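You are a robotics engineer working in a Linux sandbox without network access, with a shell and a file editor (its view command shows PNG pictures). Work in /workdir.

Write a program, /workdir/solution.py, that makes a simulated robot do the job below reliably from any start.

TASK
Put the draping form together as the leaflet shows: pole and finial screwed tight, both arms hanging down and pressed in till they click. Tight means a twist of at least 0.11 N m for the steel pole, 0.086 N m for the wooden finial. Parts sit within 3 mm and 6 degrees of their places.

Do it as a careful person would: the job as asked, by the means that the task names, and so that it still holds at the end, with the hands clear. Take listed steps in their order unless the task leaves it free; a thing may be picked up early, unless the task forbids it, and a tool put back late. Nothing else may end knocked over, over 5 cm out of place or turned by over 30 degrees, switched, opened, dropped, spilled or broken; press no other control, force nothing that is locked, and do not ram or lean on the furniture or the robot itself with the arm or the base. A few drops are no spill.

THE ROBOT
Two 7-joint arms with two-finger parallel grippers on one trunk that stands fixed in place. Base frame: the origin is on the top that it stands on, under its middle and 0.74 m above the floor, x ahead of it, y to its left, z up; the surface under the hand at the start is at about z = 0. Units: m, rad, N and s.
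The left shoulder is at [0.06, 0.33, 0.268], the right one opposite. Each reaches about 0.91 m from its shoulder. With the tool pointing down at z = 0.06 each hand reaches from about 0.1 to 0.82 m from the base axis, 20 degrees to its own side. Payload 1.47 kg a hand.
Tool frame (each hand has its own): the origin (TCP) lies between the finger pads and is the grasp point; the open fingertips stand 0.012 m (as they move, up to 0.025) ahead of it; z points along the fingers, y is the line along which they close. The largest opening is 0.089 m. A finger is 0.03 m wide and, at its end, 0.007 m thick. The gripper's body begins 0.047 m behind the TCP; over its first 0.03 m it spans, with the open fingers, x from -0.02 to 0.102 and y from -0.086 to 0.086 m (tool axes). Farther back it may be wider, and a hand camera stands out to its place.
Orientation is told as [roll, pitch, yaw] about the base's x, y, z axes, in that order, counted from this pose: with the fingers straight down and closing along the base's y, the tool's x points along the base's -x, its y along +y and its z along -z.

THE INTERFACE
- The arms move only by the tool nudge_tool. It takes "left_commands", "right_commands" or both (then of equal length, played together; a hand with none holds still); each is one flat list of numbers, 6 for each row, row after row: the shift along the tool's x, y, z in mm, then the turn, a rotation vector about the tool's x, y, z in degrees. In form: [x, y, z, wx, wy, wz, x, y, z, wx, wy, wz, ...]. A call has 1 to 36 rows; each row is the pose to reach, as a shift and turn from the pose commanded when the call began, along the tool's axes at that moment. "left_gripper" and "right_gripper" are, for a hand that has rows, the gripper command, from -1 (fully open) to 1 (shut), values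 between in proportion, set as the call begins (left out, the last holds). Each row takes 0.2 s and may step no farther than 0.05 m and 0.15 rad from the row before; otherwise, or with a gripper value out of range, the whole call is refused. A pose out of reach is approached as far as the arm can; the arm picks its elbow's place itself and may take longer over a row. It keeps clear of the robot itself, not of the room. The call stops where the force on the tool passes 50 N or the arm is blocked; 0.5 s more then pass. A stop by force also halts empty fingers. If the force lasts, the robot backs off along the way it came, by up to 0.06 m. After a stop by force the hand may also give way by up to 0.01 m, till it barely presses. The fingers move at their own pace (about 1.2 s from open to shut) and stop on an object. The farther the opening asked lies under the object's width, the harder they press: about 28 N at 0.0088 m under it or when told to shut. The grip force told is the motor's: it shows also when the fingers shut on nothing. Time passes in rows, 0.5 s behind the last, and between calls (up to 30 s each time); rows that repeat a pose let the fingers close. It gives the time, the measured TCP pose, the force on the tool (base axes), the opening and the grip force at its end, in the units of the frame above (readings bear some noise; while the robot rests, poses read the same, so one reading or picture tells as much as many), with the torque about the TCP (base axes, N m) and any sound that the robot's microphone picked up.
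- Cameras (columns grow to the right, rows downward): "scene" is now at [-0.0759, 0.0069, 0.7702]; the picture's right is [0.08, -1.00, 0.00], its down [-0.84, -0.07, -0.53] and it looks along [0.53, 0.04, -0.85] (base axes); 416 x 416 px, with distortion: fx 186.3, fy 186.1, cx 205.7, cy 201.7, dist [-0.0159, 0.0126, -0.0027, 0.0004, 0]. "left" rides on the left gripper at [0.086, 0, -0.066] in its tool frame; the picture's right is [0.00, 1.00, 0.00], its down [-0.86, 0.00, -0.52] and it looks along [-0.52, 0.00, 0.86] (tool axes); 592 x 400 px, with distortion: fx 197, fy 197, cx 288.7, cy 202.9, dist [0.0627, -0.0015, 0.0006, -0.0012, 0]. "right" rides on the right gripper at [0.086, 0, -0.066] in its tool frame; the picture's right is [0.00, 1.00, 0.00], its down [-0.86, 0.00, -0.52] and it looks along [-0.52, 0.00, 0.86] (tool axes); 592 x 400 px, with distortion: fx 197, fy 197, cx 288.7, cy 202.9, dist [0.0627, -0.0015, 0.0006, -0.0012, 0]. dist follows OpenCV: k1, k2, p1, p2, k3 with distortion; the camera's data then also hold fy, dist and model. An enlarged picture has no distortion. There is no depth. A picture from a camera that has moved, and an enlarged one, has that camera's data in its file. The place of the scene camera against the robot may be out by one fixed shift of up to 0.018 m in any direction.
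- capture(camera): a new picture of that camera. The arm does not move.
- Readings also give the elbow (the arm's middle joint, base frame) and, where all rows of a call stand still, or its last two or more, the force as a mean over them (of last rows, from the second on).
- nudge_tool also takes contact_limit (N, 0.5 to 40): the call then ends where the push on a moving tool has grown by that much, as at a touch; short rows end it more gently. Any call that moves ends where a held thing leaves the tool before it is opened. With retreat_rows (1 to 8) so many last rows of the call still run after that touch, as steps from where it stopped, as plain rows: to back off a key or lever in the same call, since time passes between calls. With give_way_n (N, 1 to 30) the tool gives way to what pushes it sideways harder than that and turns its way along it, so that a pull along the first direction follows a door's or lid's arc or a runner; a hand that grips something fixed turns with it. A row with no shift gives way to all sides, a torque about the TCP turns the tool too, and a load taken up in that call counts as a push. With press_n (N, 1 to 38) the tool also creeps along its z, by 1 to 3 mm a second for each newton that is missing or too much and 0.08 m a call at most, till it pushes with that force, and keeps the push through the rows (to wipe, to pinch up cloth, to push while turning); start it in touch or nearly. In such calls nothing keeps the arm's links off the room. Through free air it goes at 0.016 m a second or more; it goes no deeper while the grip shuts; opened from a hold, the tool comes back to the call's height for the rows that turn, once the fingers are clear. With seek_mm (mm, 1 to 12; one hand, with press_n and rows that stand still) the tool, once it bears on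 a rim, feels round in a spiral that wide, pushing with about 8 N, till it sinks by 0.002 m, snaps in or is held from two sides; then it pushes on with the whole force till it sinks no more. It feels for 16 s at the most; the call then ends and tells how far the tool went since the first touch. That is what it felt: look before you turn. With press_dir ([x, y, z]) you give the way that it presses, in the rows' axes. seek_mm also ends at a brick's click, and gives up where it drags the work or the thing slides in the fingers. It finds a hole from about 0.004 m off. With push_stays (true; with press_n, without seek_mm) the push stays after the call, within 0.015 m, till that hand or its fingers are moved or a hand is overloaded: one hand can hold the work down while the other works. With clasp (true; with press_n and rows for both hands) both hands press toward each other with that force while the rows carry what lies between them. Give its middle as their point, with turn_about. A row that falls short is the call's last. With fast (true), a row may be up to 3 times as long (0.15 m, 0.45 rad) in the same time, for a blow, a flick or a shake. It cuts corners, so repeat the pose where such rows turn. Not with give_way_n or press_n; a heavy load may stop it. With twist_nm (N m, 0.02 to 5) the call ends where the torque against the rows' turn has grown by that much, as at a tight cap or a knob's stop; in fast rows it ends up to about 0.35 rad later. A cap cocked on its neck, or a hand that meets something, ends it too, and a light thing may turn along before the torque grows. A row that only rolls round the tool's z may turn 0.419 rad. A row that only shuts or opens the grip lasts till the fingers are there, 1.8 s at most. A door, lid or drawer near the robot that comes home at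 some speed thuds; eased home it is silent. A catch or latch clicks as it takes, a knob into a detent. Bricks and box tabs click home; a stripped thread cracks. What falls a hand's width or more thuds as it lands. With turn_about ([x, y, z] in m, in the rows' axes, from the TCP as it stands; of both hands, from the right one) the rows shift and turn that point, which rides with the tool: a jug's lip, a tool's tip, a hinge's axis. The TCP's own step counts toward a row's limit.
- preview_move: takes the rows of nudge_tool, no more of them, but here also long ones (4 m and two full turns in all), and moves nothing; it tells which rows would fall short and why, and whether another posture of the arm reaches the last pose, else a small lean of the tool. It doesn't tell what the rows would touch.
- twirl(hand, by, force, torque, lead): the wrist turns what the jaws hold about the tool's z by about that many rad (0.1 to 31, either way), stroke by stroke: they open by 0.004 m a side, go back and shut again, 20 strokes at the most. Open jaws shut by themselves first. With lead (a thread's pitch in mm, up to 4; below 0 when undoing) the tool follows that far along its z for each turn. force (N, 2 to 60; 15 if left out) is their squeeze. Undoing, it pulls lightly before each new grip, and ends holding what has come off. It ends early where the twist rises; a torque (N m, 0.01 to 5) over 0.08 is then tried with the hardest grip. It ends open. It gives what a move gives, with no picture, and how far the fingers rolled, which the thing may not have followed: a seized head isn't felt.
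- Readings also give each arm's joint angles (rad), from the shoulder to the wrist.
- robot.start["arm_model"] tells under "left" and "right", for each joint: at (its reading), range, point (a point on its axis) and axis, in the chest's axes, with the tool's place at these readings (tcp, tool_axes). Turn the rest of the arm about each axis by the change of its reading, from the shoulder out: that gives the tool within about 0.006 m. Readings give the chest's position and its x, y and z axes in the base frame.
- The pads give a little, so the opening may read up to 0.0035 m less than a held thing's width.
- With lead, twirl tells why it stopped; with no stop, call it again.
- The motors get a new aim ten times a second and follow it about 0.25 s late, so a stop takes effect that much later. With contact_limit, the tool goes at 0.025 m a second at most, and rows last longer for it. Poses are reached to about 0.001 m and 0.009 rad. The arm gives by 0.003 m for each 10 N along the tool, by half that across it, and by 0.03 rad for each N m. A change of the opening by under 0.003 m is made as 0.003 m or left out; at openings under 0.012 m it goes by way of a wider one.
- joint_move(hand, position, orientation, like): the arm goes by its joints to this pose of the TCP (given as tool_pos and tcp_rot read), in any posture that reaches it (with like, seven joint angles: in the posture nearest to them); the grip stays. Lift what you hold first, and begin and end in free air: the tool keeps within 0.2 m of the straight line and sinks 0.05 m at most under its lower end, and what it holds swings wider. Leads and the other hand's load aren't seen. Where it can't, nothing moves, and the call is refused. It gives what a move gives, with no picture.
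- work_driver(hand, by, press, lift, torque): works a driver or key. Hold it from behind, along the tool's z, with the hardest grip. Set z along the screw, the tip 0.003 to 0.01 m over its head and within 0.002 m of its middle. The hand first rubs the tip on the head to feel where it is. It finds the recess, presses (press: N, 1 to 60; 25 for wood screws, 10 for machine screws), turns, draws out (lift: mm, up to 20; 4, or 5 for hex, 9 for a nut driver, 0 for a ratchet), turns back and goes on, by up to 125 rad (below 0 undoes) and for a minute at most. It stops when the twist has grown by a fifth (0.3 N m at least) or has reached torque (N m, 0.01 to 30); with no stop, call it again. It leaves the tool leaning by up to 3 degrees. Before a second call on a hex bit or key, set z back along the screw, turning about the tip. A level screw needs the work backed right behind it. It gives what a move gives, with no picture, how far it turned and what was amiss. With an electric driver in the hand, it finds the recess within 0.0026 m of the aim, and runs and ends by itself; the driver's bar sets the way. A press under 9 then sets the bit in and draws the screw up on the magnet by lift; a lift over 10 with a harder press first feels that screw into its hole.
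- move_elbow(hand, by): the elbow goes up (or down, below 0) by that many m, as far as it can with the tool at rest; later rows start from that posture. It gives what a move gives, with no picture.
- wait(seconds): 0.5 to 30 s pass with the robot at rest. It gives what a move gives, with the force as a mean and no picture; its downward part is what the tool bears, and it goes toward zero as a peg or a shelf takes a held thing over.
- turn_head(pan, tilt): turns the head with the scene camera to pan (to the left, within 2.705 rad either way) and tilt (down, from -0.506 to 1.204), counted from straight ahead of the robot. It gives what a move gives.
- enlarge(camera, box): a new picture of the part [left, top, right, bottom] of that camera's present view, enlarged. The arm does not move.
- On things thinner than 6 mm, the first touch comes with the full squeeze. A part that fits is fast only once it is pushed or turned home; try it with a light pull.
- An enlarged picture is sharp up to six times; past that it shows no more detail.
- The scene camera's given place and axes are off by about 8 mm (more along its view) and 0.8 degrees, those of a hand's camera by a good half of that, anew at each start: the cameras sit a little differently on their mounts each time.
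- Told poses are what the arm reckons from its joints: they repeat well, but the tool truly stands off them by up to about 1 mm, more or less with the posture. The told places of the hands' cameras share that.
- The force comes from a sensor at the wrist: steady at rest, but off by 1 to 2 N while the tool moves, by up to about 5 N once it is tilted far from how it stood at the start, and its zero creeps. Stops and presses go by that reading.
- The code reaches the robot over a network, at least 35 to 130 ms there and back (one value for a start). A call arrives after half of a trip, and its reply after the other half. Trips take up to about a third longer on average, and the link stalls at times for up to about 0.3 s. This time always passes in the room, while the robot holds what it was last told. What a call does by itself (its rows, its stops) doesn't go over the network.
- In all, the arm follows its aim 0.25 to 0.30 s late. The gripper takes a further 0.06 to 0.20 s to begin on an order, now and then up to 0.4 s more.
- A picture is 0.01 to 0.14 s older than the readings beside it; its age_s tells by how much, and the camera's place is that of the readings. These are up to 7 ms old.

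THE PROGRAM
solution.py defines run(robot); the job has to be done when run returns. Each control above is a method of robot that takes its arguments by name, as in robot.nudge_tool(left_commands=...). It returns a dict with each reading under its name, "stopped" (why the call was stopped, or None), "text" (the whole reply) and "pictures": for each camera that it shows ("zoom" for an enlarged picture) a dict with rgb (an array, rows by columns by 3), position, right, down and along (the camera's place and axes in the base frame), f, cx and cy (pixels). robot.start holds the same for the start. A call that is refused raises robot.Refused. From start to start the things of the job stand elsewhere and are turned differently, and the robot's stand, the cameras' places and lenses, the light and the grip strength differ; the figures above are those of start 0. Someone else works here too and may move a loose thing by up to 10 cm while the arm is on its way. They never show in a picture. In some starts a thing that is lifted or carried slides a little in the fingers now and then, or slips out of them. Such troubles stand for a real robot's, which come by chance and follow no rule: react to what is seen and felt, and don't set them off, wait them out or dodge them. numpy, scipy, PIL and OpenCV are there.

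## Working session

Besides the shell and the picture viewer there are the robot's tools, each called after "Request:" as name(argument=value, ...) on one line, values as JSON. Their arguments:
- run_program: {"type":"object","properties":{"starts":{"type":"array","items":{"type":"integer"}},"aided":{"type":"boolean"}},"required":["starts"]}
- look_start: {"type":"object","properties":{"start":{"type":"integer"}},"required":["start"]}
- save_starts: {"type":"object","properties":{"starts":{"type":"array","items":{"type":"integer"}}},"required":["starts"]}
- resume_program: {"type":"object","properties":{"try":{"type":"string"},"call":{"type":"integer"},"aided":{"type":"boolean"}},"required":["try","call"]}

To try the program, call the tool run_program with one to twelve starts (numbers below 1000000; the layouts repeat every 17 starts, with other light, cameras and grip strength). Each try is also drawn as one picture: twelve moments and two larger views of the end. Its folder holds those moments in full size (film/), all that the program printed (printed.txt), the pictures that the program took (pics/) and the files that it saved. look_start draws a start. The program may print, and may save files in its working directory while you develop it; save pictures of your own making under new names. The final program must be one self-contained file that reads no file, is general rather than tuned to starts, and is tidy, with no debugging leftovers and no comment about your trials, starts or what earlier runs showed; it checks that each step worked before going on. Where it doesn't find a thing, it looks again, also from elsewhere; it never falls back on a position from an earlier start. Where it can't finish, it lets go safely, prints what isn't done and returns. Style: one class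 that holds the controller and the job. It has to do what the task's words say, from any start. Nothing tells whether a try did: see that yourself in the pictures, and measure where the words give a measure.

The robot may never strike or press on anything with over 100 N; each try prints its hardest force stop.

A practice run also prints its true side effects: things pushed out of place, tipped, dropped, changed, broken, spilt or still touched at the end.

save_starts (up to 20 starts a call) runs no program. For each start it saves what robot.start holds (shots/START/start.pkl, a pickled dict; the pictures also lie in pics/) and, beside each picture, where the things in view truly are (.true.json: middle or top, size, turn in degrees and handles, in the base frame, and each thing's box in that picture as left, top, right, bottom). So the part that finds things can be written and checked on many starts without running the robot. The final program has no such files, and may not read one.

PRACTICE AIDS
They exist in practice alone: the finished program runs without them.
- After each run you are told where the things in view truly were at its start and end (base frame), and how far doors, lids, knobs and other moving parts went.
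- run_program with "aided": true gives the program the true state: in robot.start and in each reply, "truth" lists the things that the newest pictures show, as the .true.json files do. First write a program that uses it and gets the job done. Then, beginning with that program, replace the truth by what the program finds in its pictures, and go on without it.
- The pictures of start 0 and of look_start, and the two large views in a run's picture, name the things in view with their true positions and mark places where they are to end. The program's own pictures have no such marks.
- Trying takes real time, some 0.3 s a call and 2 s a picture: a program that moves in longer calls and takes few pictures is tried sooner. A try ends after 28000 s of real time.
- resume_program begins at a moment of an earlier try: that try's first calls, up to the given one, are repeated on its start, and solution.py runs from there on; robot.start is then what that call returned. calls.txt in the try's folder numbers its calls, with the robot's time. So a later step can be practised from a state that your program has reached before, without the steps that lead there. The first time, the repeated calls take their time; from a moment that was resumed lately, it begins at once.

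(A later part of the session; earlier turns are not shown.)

```bash
cd /workdir; cat src/70_arms.py src/80_run.py
```

```text
    # ---- The arms ----

    def arm_grips(self, name, places=(-.075, -.06, -.095, -.115)):
        """Ways to pick a lying arm up from above, at these places along it."""
        limb = self.things[name] @ LIMB
        return [grip(0, .027 + .055 * along, .008, tilt, .003 * bool(tilt), [0, np.pi],
                     abs(along + .075) * 30 + abs(tilt) / 20,
                     at=inverse(self.things[name]) @ shift(place(limb, (0, 0, along))) @ turn(Z * bearing(limb[:3, 2])))
                for along in places for tilt in (0, 20, -20)]

    def press_plan(self, hand, socket, hold, **changes):
        """The track that brings an arm, held at the pose hold in the tool frame, into a socket, and its situations."""
        seat = changes.get('things', self.things)['torso'] @ socket
        close = self.situation(hand, .048, ('arm', hold), self.form, **changes)
        return (np.array([[seat @ shift(0, 0, -back) @ inverse(hold) for back in (0.07, 0.03, 0)]]),
                [self.situation(hand, .048, ('arm', hold), **changes), close, close])

    def plan_spin(self, presser, socket, holds, limit=np.inf):
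        """The cost, the torso's spin and the index of the hold with which a hand can best press an arm in."""
        options, best = [], (limit, None, None)
        for angle in AROUND - np.pi:
            for index, (hold, penalty) in enumerate(holds):
                cost, balls = self.track_balls(presser, *self.press_plan(
                    presser, socket, hold, things=self.spun(angle), other=None), tries=8)
                options.append((cost + penalty + 0.7 * (abs(angle) > 0.01), angle, index, balls))
        for cost, angle, index, balls in sorted(options, key=lambda option: option[0])[:20]:
            if cost < best[0]:
                plan = self.hold_plan(OTHER[presser], GRIPS['neck'], things=self.spun(angle), other=balls)
                cost += (self.rate(OTHER[presser], *plan)[1] + self.penalties(GRIPS['neck'])).min()
                best = (cost, angle, index) if cost < best[0] else best
        self.note('  spin', presser, *best)
        return best

    def plan_pressing(self, name, socket):
        """Chooses the hand that fetches an arm and then steadies the torso, the grips, and the torso's spin."""
        options, holds = self.pick_options(name, self.arm_grips(name)), [
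            (inverse(grip.tools[0]), grip.penalty) for grip in GRIPS['shoulder']]
        best, choice = np.inf, None
        for giver in HANDS:
            for fetching, _, pick in [option for option in options if option[1] == giver][:1]:
                cost, angle, index = self.plan_spin(OTHER[giver], socket, holds, best - fetching)
                if angle is not None:
                    best, choice = fetching + cost, (giver, pick, GRIPS['shoulder'][index], angle)
        if choice is None:
            self.bring_near(name)
            raise Setback(f'no way was found to mount {name}')
        return choice

    def spin_torso(self, angle):
        """Turns the torso on its pole by the finial, holding it upright so that it does not drag the foot along."""
        if not angle or abs(angle) < 0.01:
            return
        hand = self.reach_finial(angle)
        self.set_opening(hand, 0)
        tip = shift(self.pole_tip())
        righting = tip @ turn(np.cross(self.things['torso'][:3, 2], Z)) @ inverse(tip)
        self.glide(hand, righting @ self.aims[hand], rest=1)
        self.move_upper(righting @ self.things['torso'])
        self.note('righted', self.tool(hand)[:3, 3], self.things['foot'][:3, 3], self.force(hand))
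        self.glide(hand, self.aims[hand] @ turn(-Z * angle), rest=3)
        self.note('spun', angle / DEG, self.force(hand), np.array(self.now[hand + '_torque']))
        self.things.update(self.spun(angle))
        self.leave_finial(hand)

    def meet(self, giver, grip):
        """Holds a load out and brings the other hand near to its grip on it; tells whether both hands got there."""
        taker, hold, opening = OTHER[giver], self.held[giver][1], self.opening(OTHER[giver])
        self.park(taker)
        inward = -0.8 * np.sign(self.arms[giver].points[0, 1])
        tools = np.array([frame(spot, self.random.normal((0, inward, -0.4), 0.5), self.random.normal(size=3))
                          for spot in self.random.uniform((.25, -.35, .12), (.65, .35, .45), (500, 3))])
        giving = np.stack([tools, tools @ shift(0, 0, -.07)], axis=1)
        backs = np.array([grip.tools[0] @ shift(0, 0, -back) for back in (.07, .03, 0)])
        taking = (tools @ hold)[:, None] @ backs
        postures, costs = self.rate(giver, giving, [self.situation(giver, other=None)] * 2, tries=8)
        chosen = np.flatnonzero(np.isfinite(costs))
        costs[chosen] += self.rate(taker, taking[chosen], [self.situation(taker, opening, other=None)] * 3, tries=8)[1]
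        by_shoulder = any(grip is other for other in GRIPS['shoulder'])
        beneath = self.distances(tools[:, :3, 3] * (1, 1, 0), self.scenery())[:, :-1].min(axis=1)
        costs += 4 * tools[:, 2, 3] + 10 * np.maximum(0.12 - beneath, 0)
        costs -= 1.5 * by_shoulder * (tools @ hold)[:, :3, 0] @ unit((0, inward, 1))
        self.note('  hand over', np.isfinite(costs).sum(), np.sort(costs)[:4])

        def situations(**changes):
            return [self.situation(taker, **changes)] + [self.situation(taker, touching=['hand'], **changes)] * 2

        for index in np.argsort(costs)[:min(20, np.isfinite(costs).sum())]:
            balls = self.standing_balls(giver, postures[index])
            if (np.isfinite(self.rate(taker, taking[[index]], situations(other=balls))[1][0])
                    and self.travel(giver, postures[index], tools[index])):
                self.rest(giver)
                self.look_at_load(giver)
                if by_shoulder:
                    self.look_at_peg(giver)
                return self.go_to_best(taker, (self.load_pose(giver) @ backs)[None], situations()) is not None
        return False

    def look_at_peg(self, hand):
        """Measures how a held arm has rolled in the fingers, with the other hand's camera from beyond its shoulder."""
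        name, hold = self.held[hand]
        limb = self.load_pose(hand) @ LIMB
        lookouts = self.lookouts(np.zeros(3), (.15, .21), np.array([85, 72, 60]) * DEG, AROUND)
        eyes = (lookouts @ HAND_CAMERA)[:, :3, 3]
        view = self.look_at(OTHER[hand], limb[:3, 3], 0.035, limb @ lookouts, [],
                            12 * np.linalg.norm(eyes, axis=1) + 15 * np.linalg.norm(eyes[:, :2] + 0.02 * X[:2], axis=1))
        if view is not None:
            seen = self.best_roll([view], self.best_fit([view], [
                self.guess(name, self.load_pose(hand), (2, 2, .3, 1, 1, 3), pivot=limb)], (30, 20, 14, 8, 4, 2.5)), 6)
            roll = bearing((inverse(limb) @ seen.pose @ LIMB)[:3, 0])
            self.held[hand] = name, hold @ LIMB @ turn(Z * roll) @ inverse(LIMB)
            self.note('peg', seen.score, seen.count, bearing((inverse(limb) @ seen.pose @ LIMB)[:3, 0]) / DEG, place(inverse(limb), self.eye(view)[:3, 3]))

    def hand_over(self, giver, grip):
        """Passes a load to the other hand, which takes it with this grip."""
        taker, name, opening = OTHER[giver], self.held[giver][0], grip.width + 0.02
        self.set_opening(taker, opening)
        if not any(self.meet(giver, grip) for _ in range(3)):
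            raise Setback(f'{name} cannot be handed over')
        grasp = self.load_pose(giver) @ grip.tools[0]
        self.glide(taker, grasp @ shift(0, 0, -.04), rest=1)
        seen = self.guess(name, self.load_pose(giver), (2, 2, 2, .5, .5, .5), pivot=self.load_pose(giver))
        self.fit([self.zoom(taker, place(self.load_pose(giver), self.kind(name).points))], [seen], (20, 14, 8, 4, 2.5))
        self.note('taker sees', seen.score, seen.count, (seen.pose - self.load_pose(giver))[:3, 3] / MM)
        grasp = seen.pose @ grip.tools[0]
        self.glide(taker, grasp, step=0.005, rest=1, contact_limit=4)
        self.steer(taker, (0, 0, 0), grasp[:3, 3])
        self.clasp(taker, name, seen.pose, grip.width, excess=0.001)
        self.held[giver] = None
        self.set_opening(giver, opening)
        self.glide(giver, self.aims[giver] @ shift(0, 0, -.07), rest=1)
        load = self.load_guess(taker)
        points = place(self.load_pose(taker), self.kind(name).points)
        self.fit([self.zoom(hand, points) for hand in HANDS], [load], (20, 14, 8, 4, 2.5))
        self.note('handed', load.score, load.count, (load.pose - self.held[taker][1])[:3, 3] / MM, rotation_vector(inverse(self.held[taker][1]) @ load.pose) / DEG)
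        self.held[taker] = name, load.pose

    def hand_back(self):
        """Passes an arm that is held by its shoulder to the other hand, which can lay it down with its peg up."""
        for hand, load in list(self.held.items()):
            if load and load[0].startswith('arm') and load[1][2, 2] > 0 and np.linalg.norm(load[1][:3, 3]) < 0.04:
                self.hand_over(hand, GRIPS['limb'][0])

    def present(self, hand, socket, gap, aside=(0, 0)):
        """Brings the held arm's peg on to a socket's axis, with this gap between the shoulders."""
        goal, hold = self.things['torso'] @ socket @ shift(*aside, -gap), self.held[hand][1]
        if self.glide(hand, goal @ inverse(hold), step=0.01, rest=1, contact_limit=5)['stopped']:
            raise Setback('the arm met something on its way to the socket')
        self.steer(hand, place(hold, 0.009 * Z), place(goal, 0.009 * Z), 0.3 * MM)
        if np.linalg.norm((self.load_pose(hand) - goal)[:3, 3]) > 0.0035:
            raise Setback('the socket has turned out of reach')

    def watch_socket(self, hand, socket, views):
        """Takes a hand's camera to the side of a socket, well round from earlier views; tells whether it got there."""
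        seat = self.things['torso'] @ socket
        target = place(seat, -0.005 * Z)
        lookouts = self.lookouts(target, (.15, .2, .26), np.array((5, 20, 35, 50, 65, 80)) * DEG, AROUND)
        eyes = lookouts @ HAND_CAMERA
        sights = eyes[:, :3, 2] @ seat[:3, :3]
        penalties = 12 * np.linalg.norm(eyes[:, :3, 3] - target, axis=1) + 2 * np.abs(sights[:, 2] - 0.35)
        for view in views:
            penalties += 6 * (unit(sights[:, :2]) @ unit(view.told[:3, 2] @ seat[:3, :2])) ** 2
        aslant = (sights[:, 2] > 0.12) & (sights[:, 2] < 0.6)
        return self.move_camera(hand, target, 0.03, lookouts[aslant], self.form, penalties[aslant])

    def joint_view(self, hand, socket):
        """The other hand's picture of a socket and of the shoulder that this hand holds to it."""
        points = (self.things['torso'] @ socket)[:3, 3], place(self.load_pose(hand), -0.015 * Z)
        return self.zoom(OTHER[hand], points, 0.022)

    def line_up_peg(self, hand, socket):
        """Measures the held arm and its socket in the same pictures, which the other hand takes from two sides."""
        name, views = self.held[hand][0], []
        for gap in (0.018, 0.014):
            if self.watch_socket(OTHER[hand], socket, views):
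                if not views:
                    self.look_at_torso(OTHER[hand])
                self.present(hand, socket, gap)
                views.append(self.joint_view(hand, socket))
                hold = self.held[hand][1]
                load = self.best_fit(views, [
                    self.guess(name, hold @ shift(up * MM, 0, out * MM), (1.5, 1.5, 1.5, 1, 1, 2), hand, hold)
                    for up in (0, 2, -2, 4, -4, 6) for out in (0, 2, -2)])
                load = self.best_roll(views, load, 12) if len(views) > 1 else load
                upper = self.upper_guess((1, 1, 1, .8, .8, 1))
                self.fit(views, [load, upper], (20, 14, 8, 4, 2.5))
                self.note('line up', load.score, load.count, upper.score, upper.count, place(inverse(self.things['torso'] @ socket) @ upper.pose @ socket, (0, 0, 0)) / MM, place(inverse(self.held[hand][1]) @ load.pose, (0, 0, 0)) / MM)
                if min(load.score, upper.score) < 0.35:
                    raise Setback(f'{name} cannot be lined up with its socket')
                self.move_upper(upper.pose)
                self.held[hand] = name, load.pose
        if not views:
            raise Setback(f'the socket for {name} cannot be seen')
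        if abs(bearing(self.held[hand][1][2:0:-1, 2])) > 20 * DEG:
            raise Setback(f'{name} sits askew in the fingers')

    def enter_peg(self, hand, socket):
        """Slips the peg lightly into its socket, and sees whether it went in or pushed the torso aside.

        How deep it got on the bevel tells how far off it was, and so where to try next."""
        spots = np.mgrid[-3:3.1:0.25, -3:3.1:0.25].reshape(2, -1).T * MM
        belief = np.exp(-0.5 * ((spots / (1.5 * MM)) ** 2).sum(axis=1))
        for attempt in range(8):
            aside = spots[belief.argmax()]
            self.present(hand, socket, 0.013, aside)
            way = (self.things['torso'] @ socket)[:3, 2]
            self.slide(hand, 0.0095 * way, step=0.002, rest=1, contact_limit=2.5)
            guesses = [self.upper_guess((1, 1, .5, .5, .5, 1), offset=pushed * way) for pushed in (0, 0.003, 0.006)]
            self.move_upper(self.best_fit([self.joint_view(hand, socket)], guesses).pose)
            self.note('entered', aside / MM, (inverse(self.things['torso'] @ socket) @ self.load_pose(hand))[:3, 3] / MM, np.array([g.score for g in guesses]), self.force(hand))
            offset = (inverse(self.things['torso'] @ socket) @ self.load_pose(hand))[:3, 3] / MM
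            gap = -offset[2] if np.linalg.norm(offset[:2]) < 4 else np.inf
            if gap < 6.8 + 0.3 * min(attempt, 4):
                return
            expected = np.interp(np.linalg.norm(spots - aside, axis=1) / MM, (0.4, 0.9, 2.4), (5, 7.2, 9.3))
            belief *= np.exp(-0.5 * ((min(gap, 9.3) - expected) / 0.8) ** 2) + 0.01
            self.slide(hand, -0.006 * way)
        raise Setback(f'the peg of {self.held[hand][0]} did not go into its socket')

    def squeeze(self, hand, seat, most):
        """Pushes along a socket's axis while the other hand pushes back, till the catch snaps; tells whether it did."""
        backer, way = OTHER[hand], seat[:3, 2]
        unloaded = {side: self.force(side) for side in HANDS}
        push = backing = 0.0
        snapped, pushes = False, []
        while not snapped and push < most and len(pushes) < 45 and not (len(pushes) > 5 and 8 < push < pushes[-5] + 1):
            steps = {hand: way * 0.9 * MM,
                     backer: -way * np.clip(0.25 * (0.9 * push + 1.5 * (push > 2) - backing), -1, 1) * MM}
            snapped = self.heard(self.slide_both(steps), 'snap', 'click')
            push, backing = (unloaded[hand] - self.force(hand)) @ way, (self.force(backer) - unloaded[backer]) @ way
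            pushes.append(push)
            self.note('  squeeze', push, backing, (self.force(hand) - unloaded[hand]) @ seat[:3, :3], snapped)
        for _ in range(4):
            if max(push, backing) > 2:
                self.slide_both({hand: -way * push * 0.25 * MM, backer: way * backing * 0.25 * MM})
                push, backing = (unloaded[hand] - self.force(hand)) @ way, (self.force(backer) - unloaded[backer]) @ way
                self.note('  relax', push, backing)
        return snapped

    @staticmethod
    def heard(reply, *sounds):
        return any(sound in line for line in reply['text'].splitlines() if line.startswith('heard') for sound in sounds)

    def mount_arm(self, name, socket):
        if name in self.form:
            return
        if self.pressing is None:
            self.empty_hands()
        if self.holder(name) is None:
            self.pressing = None
            self.inspect(name)
            self.pressing = giver, pick, _, angle = self.plan_pressing(name, socket)
            self.spin_torso(angle)
            self.take(giver, name, pick)
        giver, _, grip, _ = self.pressing
        hand = OTHER[giver]
        if self.held[giver]:
            self.hand_over(giver, grip)
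        if self.approach(hand, *self.press_plan(hand, socket, self.held[hand][1])) is None:
            self.spin_torso(self.plan_spin(hand, socket, [(self.held[hand][1], 0)])[1])
            raise Setback(f'{name} cannot be brought to its socket')
        self.rest(hand)
        self.look_at_load(hand)
        self.present(hand, socket, 0.035)
        self.line_up_peg(hand, socket)
        self.enter_peg(hand, socket)
        self.mark(name + '_offered')
        self.hold_torso(giver)
        self.press_arm(hand, socket)

    def press_arm(self, hand, socket):
        """Presses the arm in till it clicks, lets go, and sees that it hangs there."""
        name, backer = self.held[hand][0], OTHER[hand]
        snapped = self.squeeze(hand, self.things['torso'] @ socket, 39)
        self.note('pressed', snapped, -(inverse(self.things['torso'] @ socket) @ self.load_pose(hand))[2, 3] / MM)
        if not snapped:
            self.slide(hand, -0.012 * (self.things['torso'] @ socket)[:3, 2], step=0.003, contact_limit=4)
            raise Setback(f'{name} did not click')
        self.held[hand], self.things[name] = None, self.things['torso'] @ socket
        self.form.append(name)
        self.set_opening(hand, self.opening(hand) + 2 * PLAY)
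        self.glide(hand, self.aims[hand] @ shift(0, 0, -.07), rest=1)
        self.release_torso(backer)
        self.look_at_torso(backer)
        arm = self.guess(name, self.things[name], (2, 2, 2, 1, 1, 2), pivot=self.things[name])
        self.fit([self.zoom(hand, place(self.things[name], self.kind(name).points))], [arm], (20, 14, 8, 4, 2.5))
        self.note('hangs', arm.score, arm.count, (inverse(self.things[name]) @ arm.pose)[:3, 3] / MM, rotation_vector(inverse(self.things[name]) @ arm.pose) / DEG)
        if arm.score < 0.3:
            self.form.remove(name)
            self.things[name] = self.fallen(name, self.things[name])
            raise Setback(f'{name} did not stay in its socket')

    # ---- The whole of it ----

    def look_at_stand(self):
        """Measures from two sides where the part of the form below the torso stands."""
        stand = {name: self.things[name] for name in self.form[:self.form.index('torso')]}
        guess = self.joint_guess(stand, (3, 3, .2, 0, 0, 0))
        self.fit(self.views_of(place(guess.pose, 0.05 * Z), 0.06, (15, 30)), [guess], (30, 20, 14, 8, 4, 2.5))
        self.note('stand', guess.score, guess.count, (guess.pose - self.things['foot'])[:3, 3] / MM)
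        if guess.score > 0.35:
            self.move_form(guess.pose)
            self.move_upper(shift((self.things['foot'][:3, 3] - self.pole_tip()) * (1, 1, 0)) @ self.things['torso'])

    def sway(self):
        """How far the finial stands aside from the axis of the foot."""
        return (place(self.things['finial'], 0.02 * Z) - self.things['foot'][:3, 3]) * (1, 1, 0)

    def straighten(self):
        """The torso has play on its pole. Nipping the finial from two sides, right over the foot, sets it straight.

        Where it sinks back, it is set a little further over each time."""
        self.look_at_stand()
        hand = self.reach_finial(np.pi / 2)
        self.trim = np.clip(self.trim - 0.17 * self.sway(), -2.5 * MM, 2.5 * MM)
        middle = np.r_[self.things['foot'][:2, 3], self.tool(hand)[2, 3]] + self.trim
        for angle in (0, np.pi / 2):
            self.glide(hand, frame(middle, -Z, self.aims[hand][:3, 1]) @ turn(-Z * angle), rest=1)
            self.steer(hand, (0, 0, 0), middle)
            self.set_opening(hand, 0)
            self.rest(hand)
            self.set_opening(hand, 0.049)
        self.leave_finial(hand)
        self.note('straight', self.sway() / MM)
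        if np.linalg.norm(self.sway()) > 2.3 * MM:
            raise Setback('the torso still leans')

    def back_off(self, hand):
        """Opens fingers that are shut on something they do not carry, and goes back to where the close work began."""
        self.aims[hand] = self.tool(hand)
        if self.held[hand] is None and self.opening(hand) > 0.003 and self.now[hand + '_finger_force'] > 5:
            self.set_opening(hand, self.opening(hand) + PLAY)
        pose, posture = self.berths[hand]
        way = (pose - self.tool(hand))[:3, 3]
        if np.linalg.norm(way) > 0.003 and self.room(self.situation(hand), self.joints(hand)[None])[0] < 0:
            self.slide(hand, way, step=0.01, contact_limit=10)
        now, then = self.room(self.situation(hand), np.array([self.joints(hand), posture]))
        if now < min(then, 0) - 0.01 and np.linalg.norm((pose - self.tool(hand))[:3, 3]) < 0.02:
            self.swing(hand, posture, pose, False)

    def empty_hands(self):
        for hand in HANDS:
            if self.held[hand]:
                self.put_down(hand, self.any_rest(self.held[hand][0]))

    def persist(self, label, step, attempts=14):
        """Tries a step till it works, each time after a new look round; tells whether it did.

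        A refused call or any other fault is met like a setback, so that the hands are never left in the work."""
        self.shunned = {hand: [] for hand in HANDS}
        for attempt in range(attempts):
            try:
                if attempt:
                    for hand in HANDS:
                        self.back_off(hand)
                if attempt % 4 == 2:
                    self.hand_back()
                if attempt % 2 == 0:
                    self.empty_hands()
                if step != self.survey:
                    self.refresh()
                step()
                return True
            except Exception as setback:
                print(f'{label}: {setback}')
                self.note('SETBACK', label, setback, '' if isinstance(setback, Setback) else '\n' + traceback.format_exc())
                self.mark(f'setback_{self.stage}_{attempt}')
        return False

    def work(self, first=0):
        steps = [('finding the parts', self.survey), ('making room', self.make_room),
                 ('screwing the pole on', self.screw_pole), ('tightening the pole', self.tighten_pole),
                 ('the pincushion', lambda: self.stack('ring')), ('the cage', lambda: self.stack('cage')),
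                 ('making room', self.make_room), ('the torso', lambda: self.stack('torso')),
                 ('the neck plate', lambda: self.stack('plate')), ('the finial', self.screw_finial),
                 ('the first arm', lambda: self.mount_arm('arm 1', SOCKETS[0])),
                 ('the second arm', lambda: self.mount_arm('arm 2', SOCKETS[1])),
                 ('setting the torso straight', self.straighten)]
        for index, (label, step) in list(enumerate(steps))[first:]:
            self.stage = index
            if not self.persist(label, step) and step != self.make_room:
                print('Not done: ' + ', '.join(label for label, _ in steps[index:]))
                break
            self.mark(f'step{index}')
        else:
            print('The draping form is put together.')
        self.withdraw()

    def withdraw(self):
        """Lets go of everything and takes both hands clear."""
        for action in (lambda: [self.back_off(hand) for hand in HANDS], self.empty_hands, self.empty_hands,
                       lambda: [self.park(hand) for hand in HANDS]):
            try:
                action()
            except Exception as setback:
                print(f'withdrawing: {setback}')
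```

```bash
cd /workdir; cat src/60_job.py
```

```text
    # ---- The stack ----

    def grips(self, name):
        return self.arm_grips(name) if name.startswith('arm') else GRIPS[name]

    def awkward(self, name):
        """Whether a part could hardly be taken as it lies, once all before it are put together."""
        if name == 'finial' and self.things[name][2, 2] < 0.96:
            return True
        later = {**dict.fromkeys(ORDER[:ORDER.index(name)]), 'outline': self.things['foot']}
        return not any(cost < 5 for cost, _, _ in self.pick_options(name, self.grips(name), things=later)[:1])

    def make_room(self):
        """While the form is still low, stands the finial up and moves the parts that would later be out of reach."""
        for name in ('finial', 'plate', 'arm 1', 'arm 2'):
            if self.holder(name):
                self.put_down(self.holder(name), self.any_rest(name))
            if self.things[name] is not None and self.awkward(name):
                self.inspect(name)
                if name == 'finial':
                    self.stand_up(name)
                if (name.startswith('arm') or self.things[name][2, 2] > 0.96) and self.awkward(name):
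                    self.bring_near(name)

    def bring_near(self, name):
        grips = self.grips(name) + (self.arm_grips(name, (-.045, -.03, -.015, -.135)) if name.startswith('arm') else [])
        if not self.relocate(name, grips, [shift(-self.things[name][:3, 3]) @ self.things[name]]):
            self.draw_out(name)

    def any_rest(self, name):
        """All attitudes in which a load may be set down."""
        rests = list(self.kind(name).rests)
        if name.startswith('arm'):
            return [turn(X * angle) @ rests[0] for angle in AROUND[::2]]
        return rests + [inverse(rest) for rest in rests[1:]] if name in TIPPING and name != 'torso' else rests[:1]

    def on_seat(self, name):
        """Whether a part of the stack sits in its place, or on its thread, although it is not counted so yet."""
        error = inverse(self.seat(name)) @ self.things[name]
        return (np.linalg.norm(error[:2, 3]) < 0.006 and error[2, 2] > 0.98
                and -0.004 < error[2, 3] < (SEATS[name][2] if name in THREADS else 0.004))

    def fetch(self, name):
        """Takes a part of the stack, unless a hand has it already, and carries it over its seat; gives the hand.

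        A part that is found on its thread is only taken hold of. For another one found in its place there is no hand."""
        hand = self.holder(name)
        if hand is not None and self.load_pose(hand)[2, 2] < 0.9:
            self.put_down(hand, self.any_rest(name))
            hand = None
        if hand is None:
            self.inspect(name)
            if self.on_seat(name) and name not in THREADS:
                return None
            if not self.stand_up(name):
                raise Setback(f'the {name} could not be stood up')
            choice = self.choose_grip(name, GRIPS[name], lambda hand, hold, **changes: self.seat_plan(
                hand, name, hold, AROUND[::2], **changes))
            if choice is None:
                self.bring_near(name)
                raise Setback(f'the {name} was out of reach')
            hand, grip = choice
            if self.on_seat(name):
                self.straddle(hand, name, grip)
                self.clasp(hand, name, self.things[name], grip.width)
                self.things[name] = None
                return hand
            self.take(hand, name, grip)
            self.mark(name + '_taken')
        if self.approach(hand, *self.seat_plan(hand, name, self.held[hand][1])) is None:
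            raise Setback(f'the {name} cannot be brought to its seat')
        self.rest(hand)
        self.look_at_load(hand)
        return hand

    def thread_on(self, hand, play):
        """Lines the load up with its seat and lowers it; it has to come within this play of the seat."""
        name = self.held[hand][0]
        entry = SEATS[name][2]
        for height in (self.gap(hand), entry + 0.008):
            self.hover(hand, height)
            tip = place(self.seat(name), entry * Z + self.mouth(hand))
            base = place(self.things['torso'], PARTS['torso'].points) if 'torso' in self.form else self.form_points()
            self.line_up(hand, [self.zoom(hand, base), self.zoom(hand, [tip, self.load_pose(hand)[:3, 3]], 0.03)])
        self.hover(hand, entry + 0.004)
        if name == 'ring':
            self.feel_down(hand, POLE_SHOULDER + 0.008, 0.002)
            self.line_up(hand, [self.zoom(hand, self.form_points())])
            self.hover(hand, POLE_SHOULDER + 0.004)
        self.feel_down(hand, -0.002, play + 0.002)

    def settle(self, name):
        """Counts a part as being on its seat."""
        self.things[name] = frame(self.seat(name)[:3, 3], self.seat(name)[:3, 2], self.things[name][:3, 1])
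        self.form.append(name)

    def stack(self, name):
        hand = self.fetch(name)
        if hand is not None:
            self.thread_on(hand, 0.006)
            self.let_go(hand, SEATS[name][2] + 0.03 if name in ('ring', 'cage') else 0.07)
        self.settle(name)

    def true_up(self, hand):
        """Catches the thread of a load that sits askew in the fingers, and takes it anew along its axis."""
        name, hold = self.held[hand]
        if angle_between(hold[:3, 2], -Z) < 2 * DEG and abs(hold[0, 3]) < 0.002:
            return
        axis = shift(self.load_pose(hand)[:3, 3])
        for _ in range(4):
            self.glide(hand, axis @ turn(-Z * 0.2) @ inverse(axis) @ self.aims[hand])
        pose = frame(self.load_pose(hand)[:3, 3], Z, self.tool(hand)[:3, 1])
        grasp = pose @ GRIPS[name][0].tools[0]
        self.set_opening(hand, GRIPS[name][0].width + PLAY)
        self.glide(hand, grasp, step=0.005, rest=1)
        self.steer(hand, (0, 0, 0), grasp[:3, 3])
        self.held[hand] = name, inverse(self.tool(hand)) @ pose
        self.note('trued up', angle_between(hold[:3, 2], -Z) / DEG, hold[:3, 3] / MM)

    def stroke(self, hand, pitch):
        """Turns what is between the fingers a quarter turn along its thread, backward if the pitch is below zero.

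        Longer strokes would swing the elbow about. Gives the way along the thread, and whether the twist rose."""
        arm, sense = self.arms[hand], np.sign(pitch)
        wound = sense * self.joints(hand)[6] * np.sign(arm.axes[6] @ arm.tool[:3, 2])
        if wound > 0.8:
            self.glide(hand, self.aims[hand] @ turn(-Z * sense * (wound - 0.4)))
        begun = self.aims[hand]
        reply = self.call('twirl', hand=hand, by=1.6 * sense, force=60, torque=0.07 if pitch > 0 else 0.4, lead=pitch)
        self.aims[hand] = self.tool(hand)
        self.note('twirl', reply['stopped'], reply['fingers rolled'], self.tool(hand)[:3, 3], self.joints(hand), self.opening(hand), self.force(hand))
        if self.opening(hand) < 0.005:
            raise Setback('there is nothing to turn between the fingers')
        advance = abs(reply['fingers rolled']) * pitch * MM / (2 * np.pi)
        self.glide(hand, shift(-advance * Z) @ begun)
        return advance, bool(reply['stopped'])

    def screw_down(self, hand, pitch):
        """Lets the load stand on its thread and turns it down till it is snug; where it jams early, it is turned back."""
        self.true_up(hand)
        name = self.held[hand][0]
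        least = min(0.8 * THREADS[name], self.gap(hand) - 0.0025)
        self.things[name], self.held[hand] = self.load_pose(hand), None
        self.dropped.add(name)
        way = jams = 0
        while way < THREADS[name] + 3 * pitch * MM and jams < 6:
            advance, snug = self.stroke(hand, pitch)
            way, jams = way + advance, jams + snug
            if snug and way >= least:
                return self.settle(name)
            if snug and jams % 2 == 0:
                way += sum(self.stroke(hand, -pitch)[0] for _ in range(3))
        raise Setback(f'the {name} did not take its thread')

    def screw_pole(self):
        if 'pole' not in self.form:
            hand = self.fetch('pole')
            if self.gap(hand) > SEATS['pole'][2]:
                self.thread_on(hand, 0.007)
            self.screw_down(hand, 1.25)
            self.set_opening(hand, 0.032)
            self.slide(hand, 0.07 * Z, rest=1)
            self.look_at_form(hand)

    def tighten_pole(self):
        """Takes the pole by its collar and swings the hand round it till the twist is well over what is asked."""
        axis = shift(self.things['pole'][:3, 3])
        swings = [axis @ turn(-Z * angle) @ inverse(axis) for angle in (0, 0.3, 0.6)]
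        grasps = np.concatenate([self.things['pole'] @ grip.tools for grip in GRIPS['collar']])
        away = [unit(grasp[:3, 2] * (-1, -1, 0)) * 0.05 + 0.04 * Z for grasp in grasps]
        tracks = [[shift(back) @ grasp, shift(back / 3) @ grasp] + [swing @ grasp for swing in swings]
                  + [swings[-1] @ shift(back) @ grasp] for grasp, back in zip(grasps, away)]

        def situations(hand, **changes):
            return [self.situation(hand, .047, **changes)] + [self.situation(hand, .047, touching=self.form, **changes)] * 5

        hand = min(HANDS, key=lambda hand: self.rate(hand, tracks, situations(hand, other=None))[1].min())
        self.set_opening(hand, 0.047)
        index = self.approach(hand, tracks, situations(hand))
        if index is None:
            raise Setback('the collar of the pole is out of reach')
        self.glide(hand, tracks[index][1], rest=1)
        before = self.things['foot']
        self.look_at_form(hand)
        axis = shift(self.things['pole'][:3, 3])
        grasp = self.things['foot'] @ inverse(before) @ grasps[index]
        self.glide(hand, grasp, step=0.005, rest=1, contact_limit=6)
        self.steer(hand, (0, 0, 0), grasp[:3, 3])
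        twists, unloaded = [0.0, 0.0], self.twist_about(hand, axis[:3, 3])
        self.set_opening(hand, 0)
        while len(twists) < 17 and min(twists[-2:]) < 0.15:
            self.glide(hand, axis @ turn(-Z * 0.04) @ inverse(axis) @ self.aims[hand], rest=1)
            twists.append(self.twist_about(hand, axis[:3, 3]) - unloaded)
        self.note('collar', index, np.array(twists), self.force(hand))
        self.set_opening(hand, 0.047)
        self.slide(hand, unit(self.tool(hand)[:3, 2] * (-1, -1, 0)) * 0.05 + 0.04 * Z)
        if sorted(twists)[-2] < 0.135:
            raise Setback('the pole did not get tight')

    def twist_about(self, hand, point):
        """The torque on the tool about an upright axis through a point."""
        return (self.now[hand + '_torque'] + np.cross(self.tool(hand)[:3, 3] - point, self.force(hand)))[2]

    def hold_plan(self, hand, grips, **changes):
        """Tracks that bring the fingers straight on to the torso, and their situations."""
        torso = changes.get('things', self.things)['torso']
        tools = np.concatenate([torso @ grip.tools for grip in grips])
        opening = (grips[0].width + PLAY) * (grips[0].width > 0)
        close = self.situation(hand, opening, None, self.form, **changes)
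        return (np.array([[tool @ shift(0, 0, -back) for back in (0.075, 0.035, 0)] for tool in tools]),
                [self.situation(hand, opening, None, **changes), close, close])

    @staticmethod
    def penalties(grips):
        return np.concatenate([np.full(len(grip.tools), grip.penalty) for grip in grips])

    def spun(self, angle):
        """Where the torso and all that it carries would be after a spin about the pole."""
        change = self.things['torso'] @ turn(Z * angle) @ inverse(self.things['torso'])
        return {name: change @ self.things[name] for name in self.form[self.form.index('torso'):]}

    def pole_tip(self):
        """The point of the torso that rests on the tip of the pole, about which it rocks and spins."""
        return place(self.things['torso'], SEATS['torso'][2] * Z)

    def upper_guess(self, spread, angle=0.0, offset=np.zeros(3)):
        """The torso and all that it carries, as one thing to be fitted."""
        upper = self.joint_guess(self.spun(angle), spread)
        upper.pose, upper.pivot = shift(offset) @ upper.pose, shift(self.pole_tip() + offset)
        return upper

    def move_upper(self, torso):
        change = torso @ inverse(self.things['torso'])
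        self.things.update({name: change @ pose for name, pose in self.spun(0).items()})

    def look_at_torso(self, hand):
        """Finds how the torso stands and how far it has spun on the pole."""
        view = self.zoom(hand, place(self.things['torso'], PARTS['torso'].points), 0.015)
        spread, reaches = (1.5, 1.5, .5, 1.2, 1.2, 6), (30, 20, 14, 8, 4, 2.5)
        upper = self.best_fit([view], [self.upper_guess(spread, angle * DEG)
                                       for angle in sorted(range(-84, 90, 12), key=abs)], reaches)
        if upper.score < 0.55:
            angles = 0, bearing((inverse(self.things['torso']) @ upper.pose)[:3, 0])
            upper = self.best_fit([view], [upper] + [self.upper_guess(spread, angle, 0.008 * heading(side))
                                                     for angle in angles for side in AROUND[::3]], reaches)
        self.note('upper', upper.score, upper.count, (upper.pose - self.things['torso'])[:3, 3] / MM, rotation_vector(upper.pose @ inverse(self.things['torso'])) / DEG)
        if upper.score < 0.35:
            raise Setback('the torso is not where it was')
        self.move_upper(upper.pose)

    def hold_torso(self, hand):
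        """Takes the torso by the neck, with the jaws closing along the line of the shoulders."""
        grips = GRIPS['neck']
        self.set_opening(hand, grips[0].width + PLAY)
        tracks, situations = self.hold_plan(hand, grips)
        index = self.go_to_best(hand, tracks, situations, self.penalties(grips))
        if index is None:
            raise Setback('the torso cannot be held')
        grasp = inverse(self.things['torso']) @ tracks[index][-1]
        self.glide(hand, tracks[index][0], rest=1)
        self.look_at_torso(hand)
        goal = self.things['torso'] @ grasp
        if angle_between(goal[:3, 1], tracks[index][-1][:3, 1]) > 15 * DEG:
            raise Setback('the torso has spun')
        self.glide(hand, goal @ shift(0, 0, -0.04))
        self.glide(hand, goal, step=0.005, rest=1, contact_limit=4)
        self.steer(hand, (0, 0, 0), goal[:3, 3])
        self.set_opening(hand, 0)
        self.note('holding', index, self.opening(hand), self.force(hand))

    def bar_shoulder(self, hand, drop):
        """Puts the shut fingers in the way of the torso's shoulder, so that it cannot spin on the pole
        when the other hand, having come down by the drop, turns the finial."""
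        self.set_opening(hand, 0)
        tracks, situations = self.hold_plan(hand, GRIPS['stop'], other=self.swept_balls(OTHER[hand], drop))
        index = self.go_to_best(hand, tracks, situations)
        if index is None:
            raise Setback('the torso cannot be kept from spinning')
        self.glide(hand, tracks[index][1])
        self.glide(hand, tracks[index][2], step=0.005, contact_limit=3)
        self.note('bar', index)

    def release_torso(self, hand):
        self.set_opening(hand, self.opening(hand) + PLAY)
        self.glide(hand, self.aims[hand] @ shift(0, 0, -0.075))

    def swept_balls(self, hand, drop):
        """The balls of an arm whose hand spins about its axis, this far below where it is."""
        balls = self.hand_balls(0.036)[0]
        balls = np.vstack([np.c_[place(shift(0, 0, drop) @ turn(Z * angle), balls[:, :3]), balls[:, 3]]
                           for angle in AROUND[::2]])
        return self.standing_balls(hand, balls=balls)

    def reach_finial(self, angle):
        """Puts the open fingers of a hand round the finial on the torso, with room to turn by an angle; gives the hand."""
        tools = self.things['finial'] @ GRIPS['finial'][0].tools
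        tracks = np.array([[shift(0, 0, .05) @ tool] + [tool @ turn(-Z * angle * share) for share in np.linspace(0, 1, 6)]
                           + [shift(0, 0, .05) @ tool @ turn(-Z * angle)] for tool in tools])

        def situations(hand, **changes):
            close = self.situation(hand, .049, None, self.form, **changes)
            return [self.situation(hand, .049, None, **changes)] + [close] * 7

        hand = min((hand for hand in HANDS if self.held[hand] is None),
                   key=lambda hand: self.rate(hand, tracks, situations(hand, other=None))[1].min())
        self.set_opening(hand, .049)
        index = self.approach(hand, tracks, situations(hand))
        if index is None:
            raise Setback('the finial is out of reach')
        before = self.things['finial']
        self.glide(hand, tracks[index][0], rest=1)
        self.look_at_torso(hand)
        grasp = shift((self.things['finial'] - before)[:3, 3]) @ tracks[index][1]
        self.glide(hand, grasp, step=0.005, rest=1, contact_limit=4)
        self.steer(hand, (0, 0, 0), grasp[:3, 3])
        return hand

    def leave_finial(self, hand):
        self.set_opening(hand, 0.049)
        self.slide(hand, 0.05 * Z, rest=1)
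        self.look_at_torso(hand)

    def screw_finial(self):
        if 'finial' in self.form:
            hand = self.reach_finial(-1.6)
            self.bar_shoulder(OTHER[hand], 0)
            any(self.stroke(hand, 1.0)[1] for _ in range(8))
        else:
            hand = self.fetch('finial')
            self.bar_shoulder(OTHER[hand], self.gap(hand))
            if self.gap(hand) > SEATS['finial'][2]:
                self.look_at_load(hand)
                self.thread_on(hand, 0.007)
            self.mark('finial_on')
            self.screw_down(hand, 1.0)
        twist = self.tighten_finial(hand)
        self.leave_finial(hand)
        self.back_off(OTHER[hand])
        if twist < 0.115:
            raise Setback('the finial did not get tight')

    def tighten_finial(self, hand):
        """Turns the snug finial on in small steps till the twist is well over what is asked; gives the twist."""
        twists, unloaded = [0.0, 0.0], self.rest(hand)[hand + '_torque'][2]
        self.set_opening(hand, 0)
        while len(twists) < 24 and min(twists[-2:]) < 0.135:
            self.glide(hand, self.aims[hand] @ turn(Z * 0.04), rest=1)
            twists.append(self.now[hand + '_torque'][2] - unloaded)
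        self.note('finial twists', np.array(twists))
        return sorted(twists)[-2]
```

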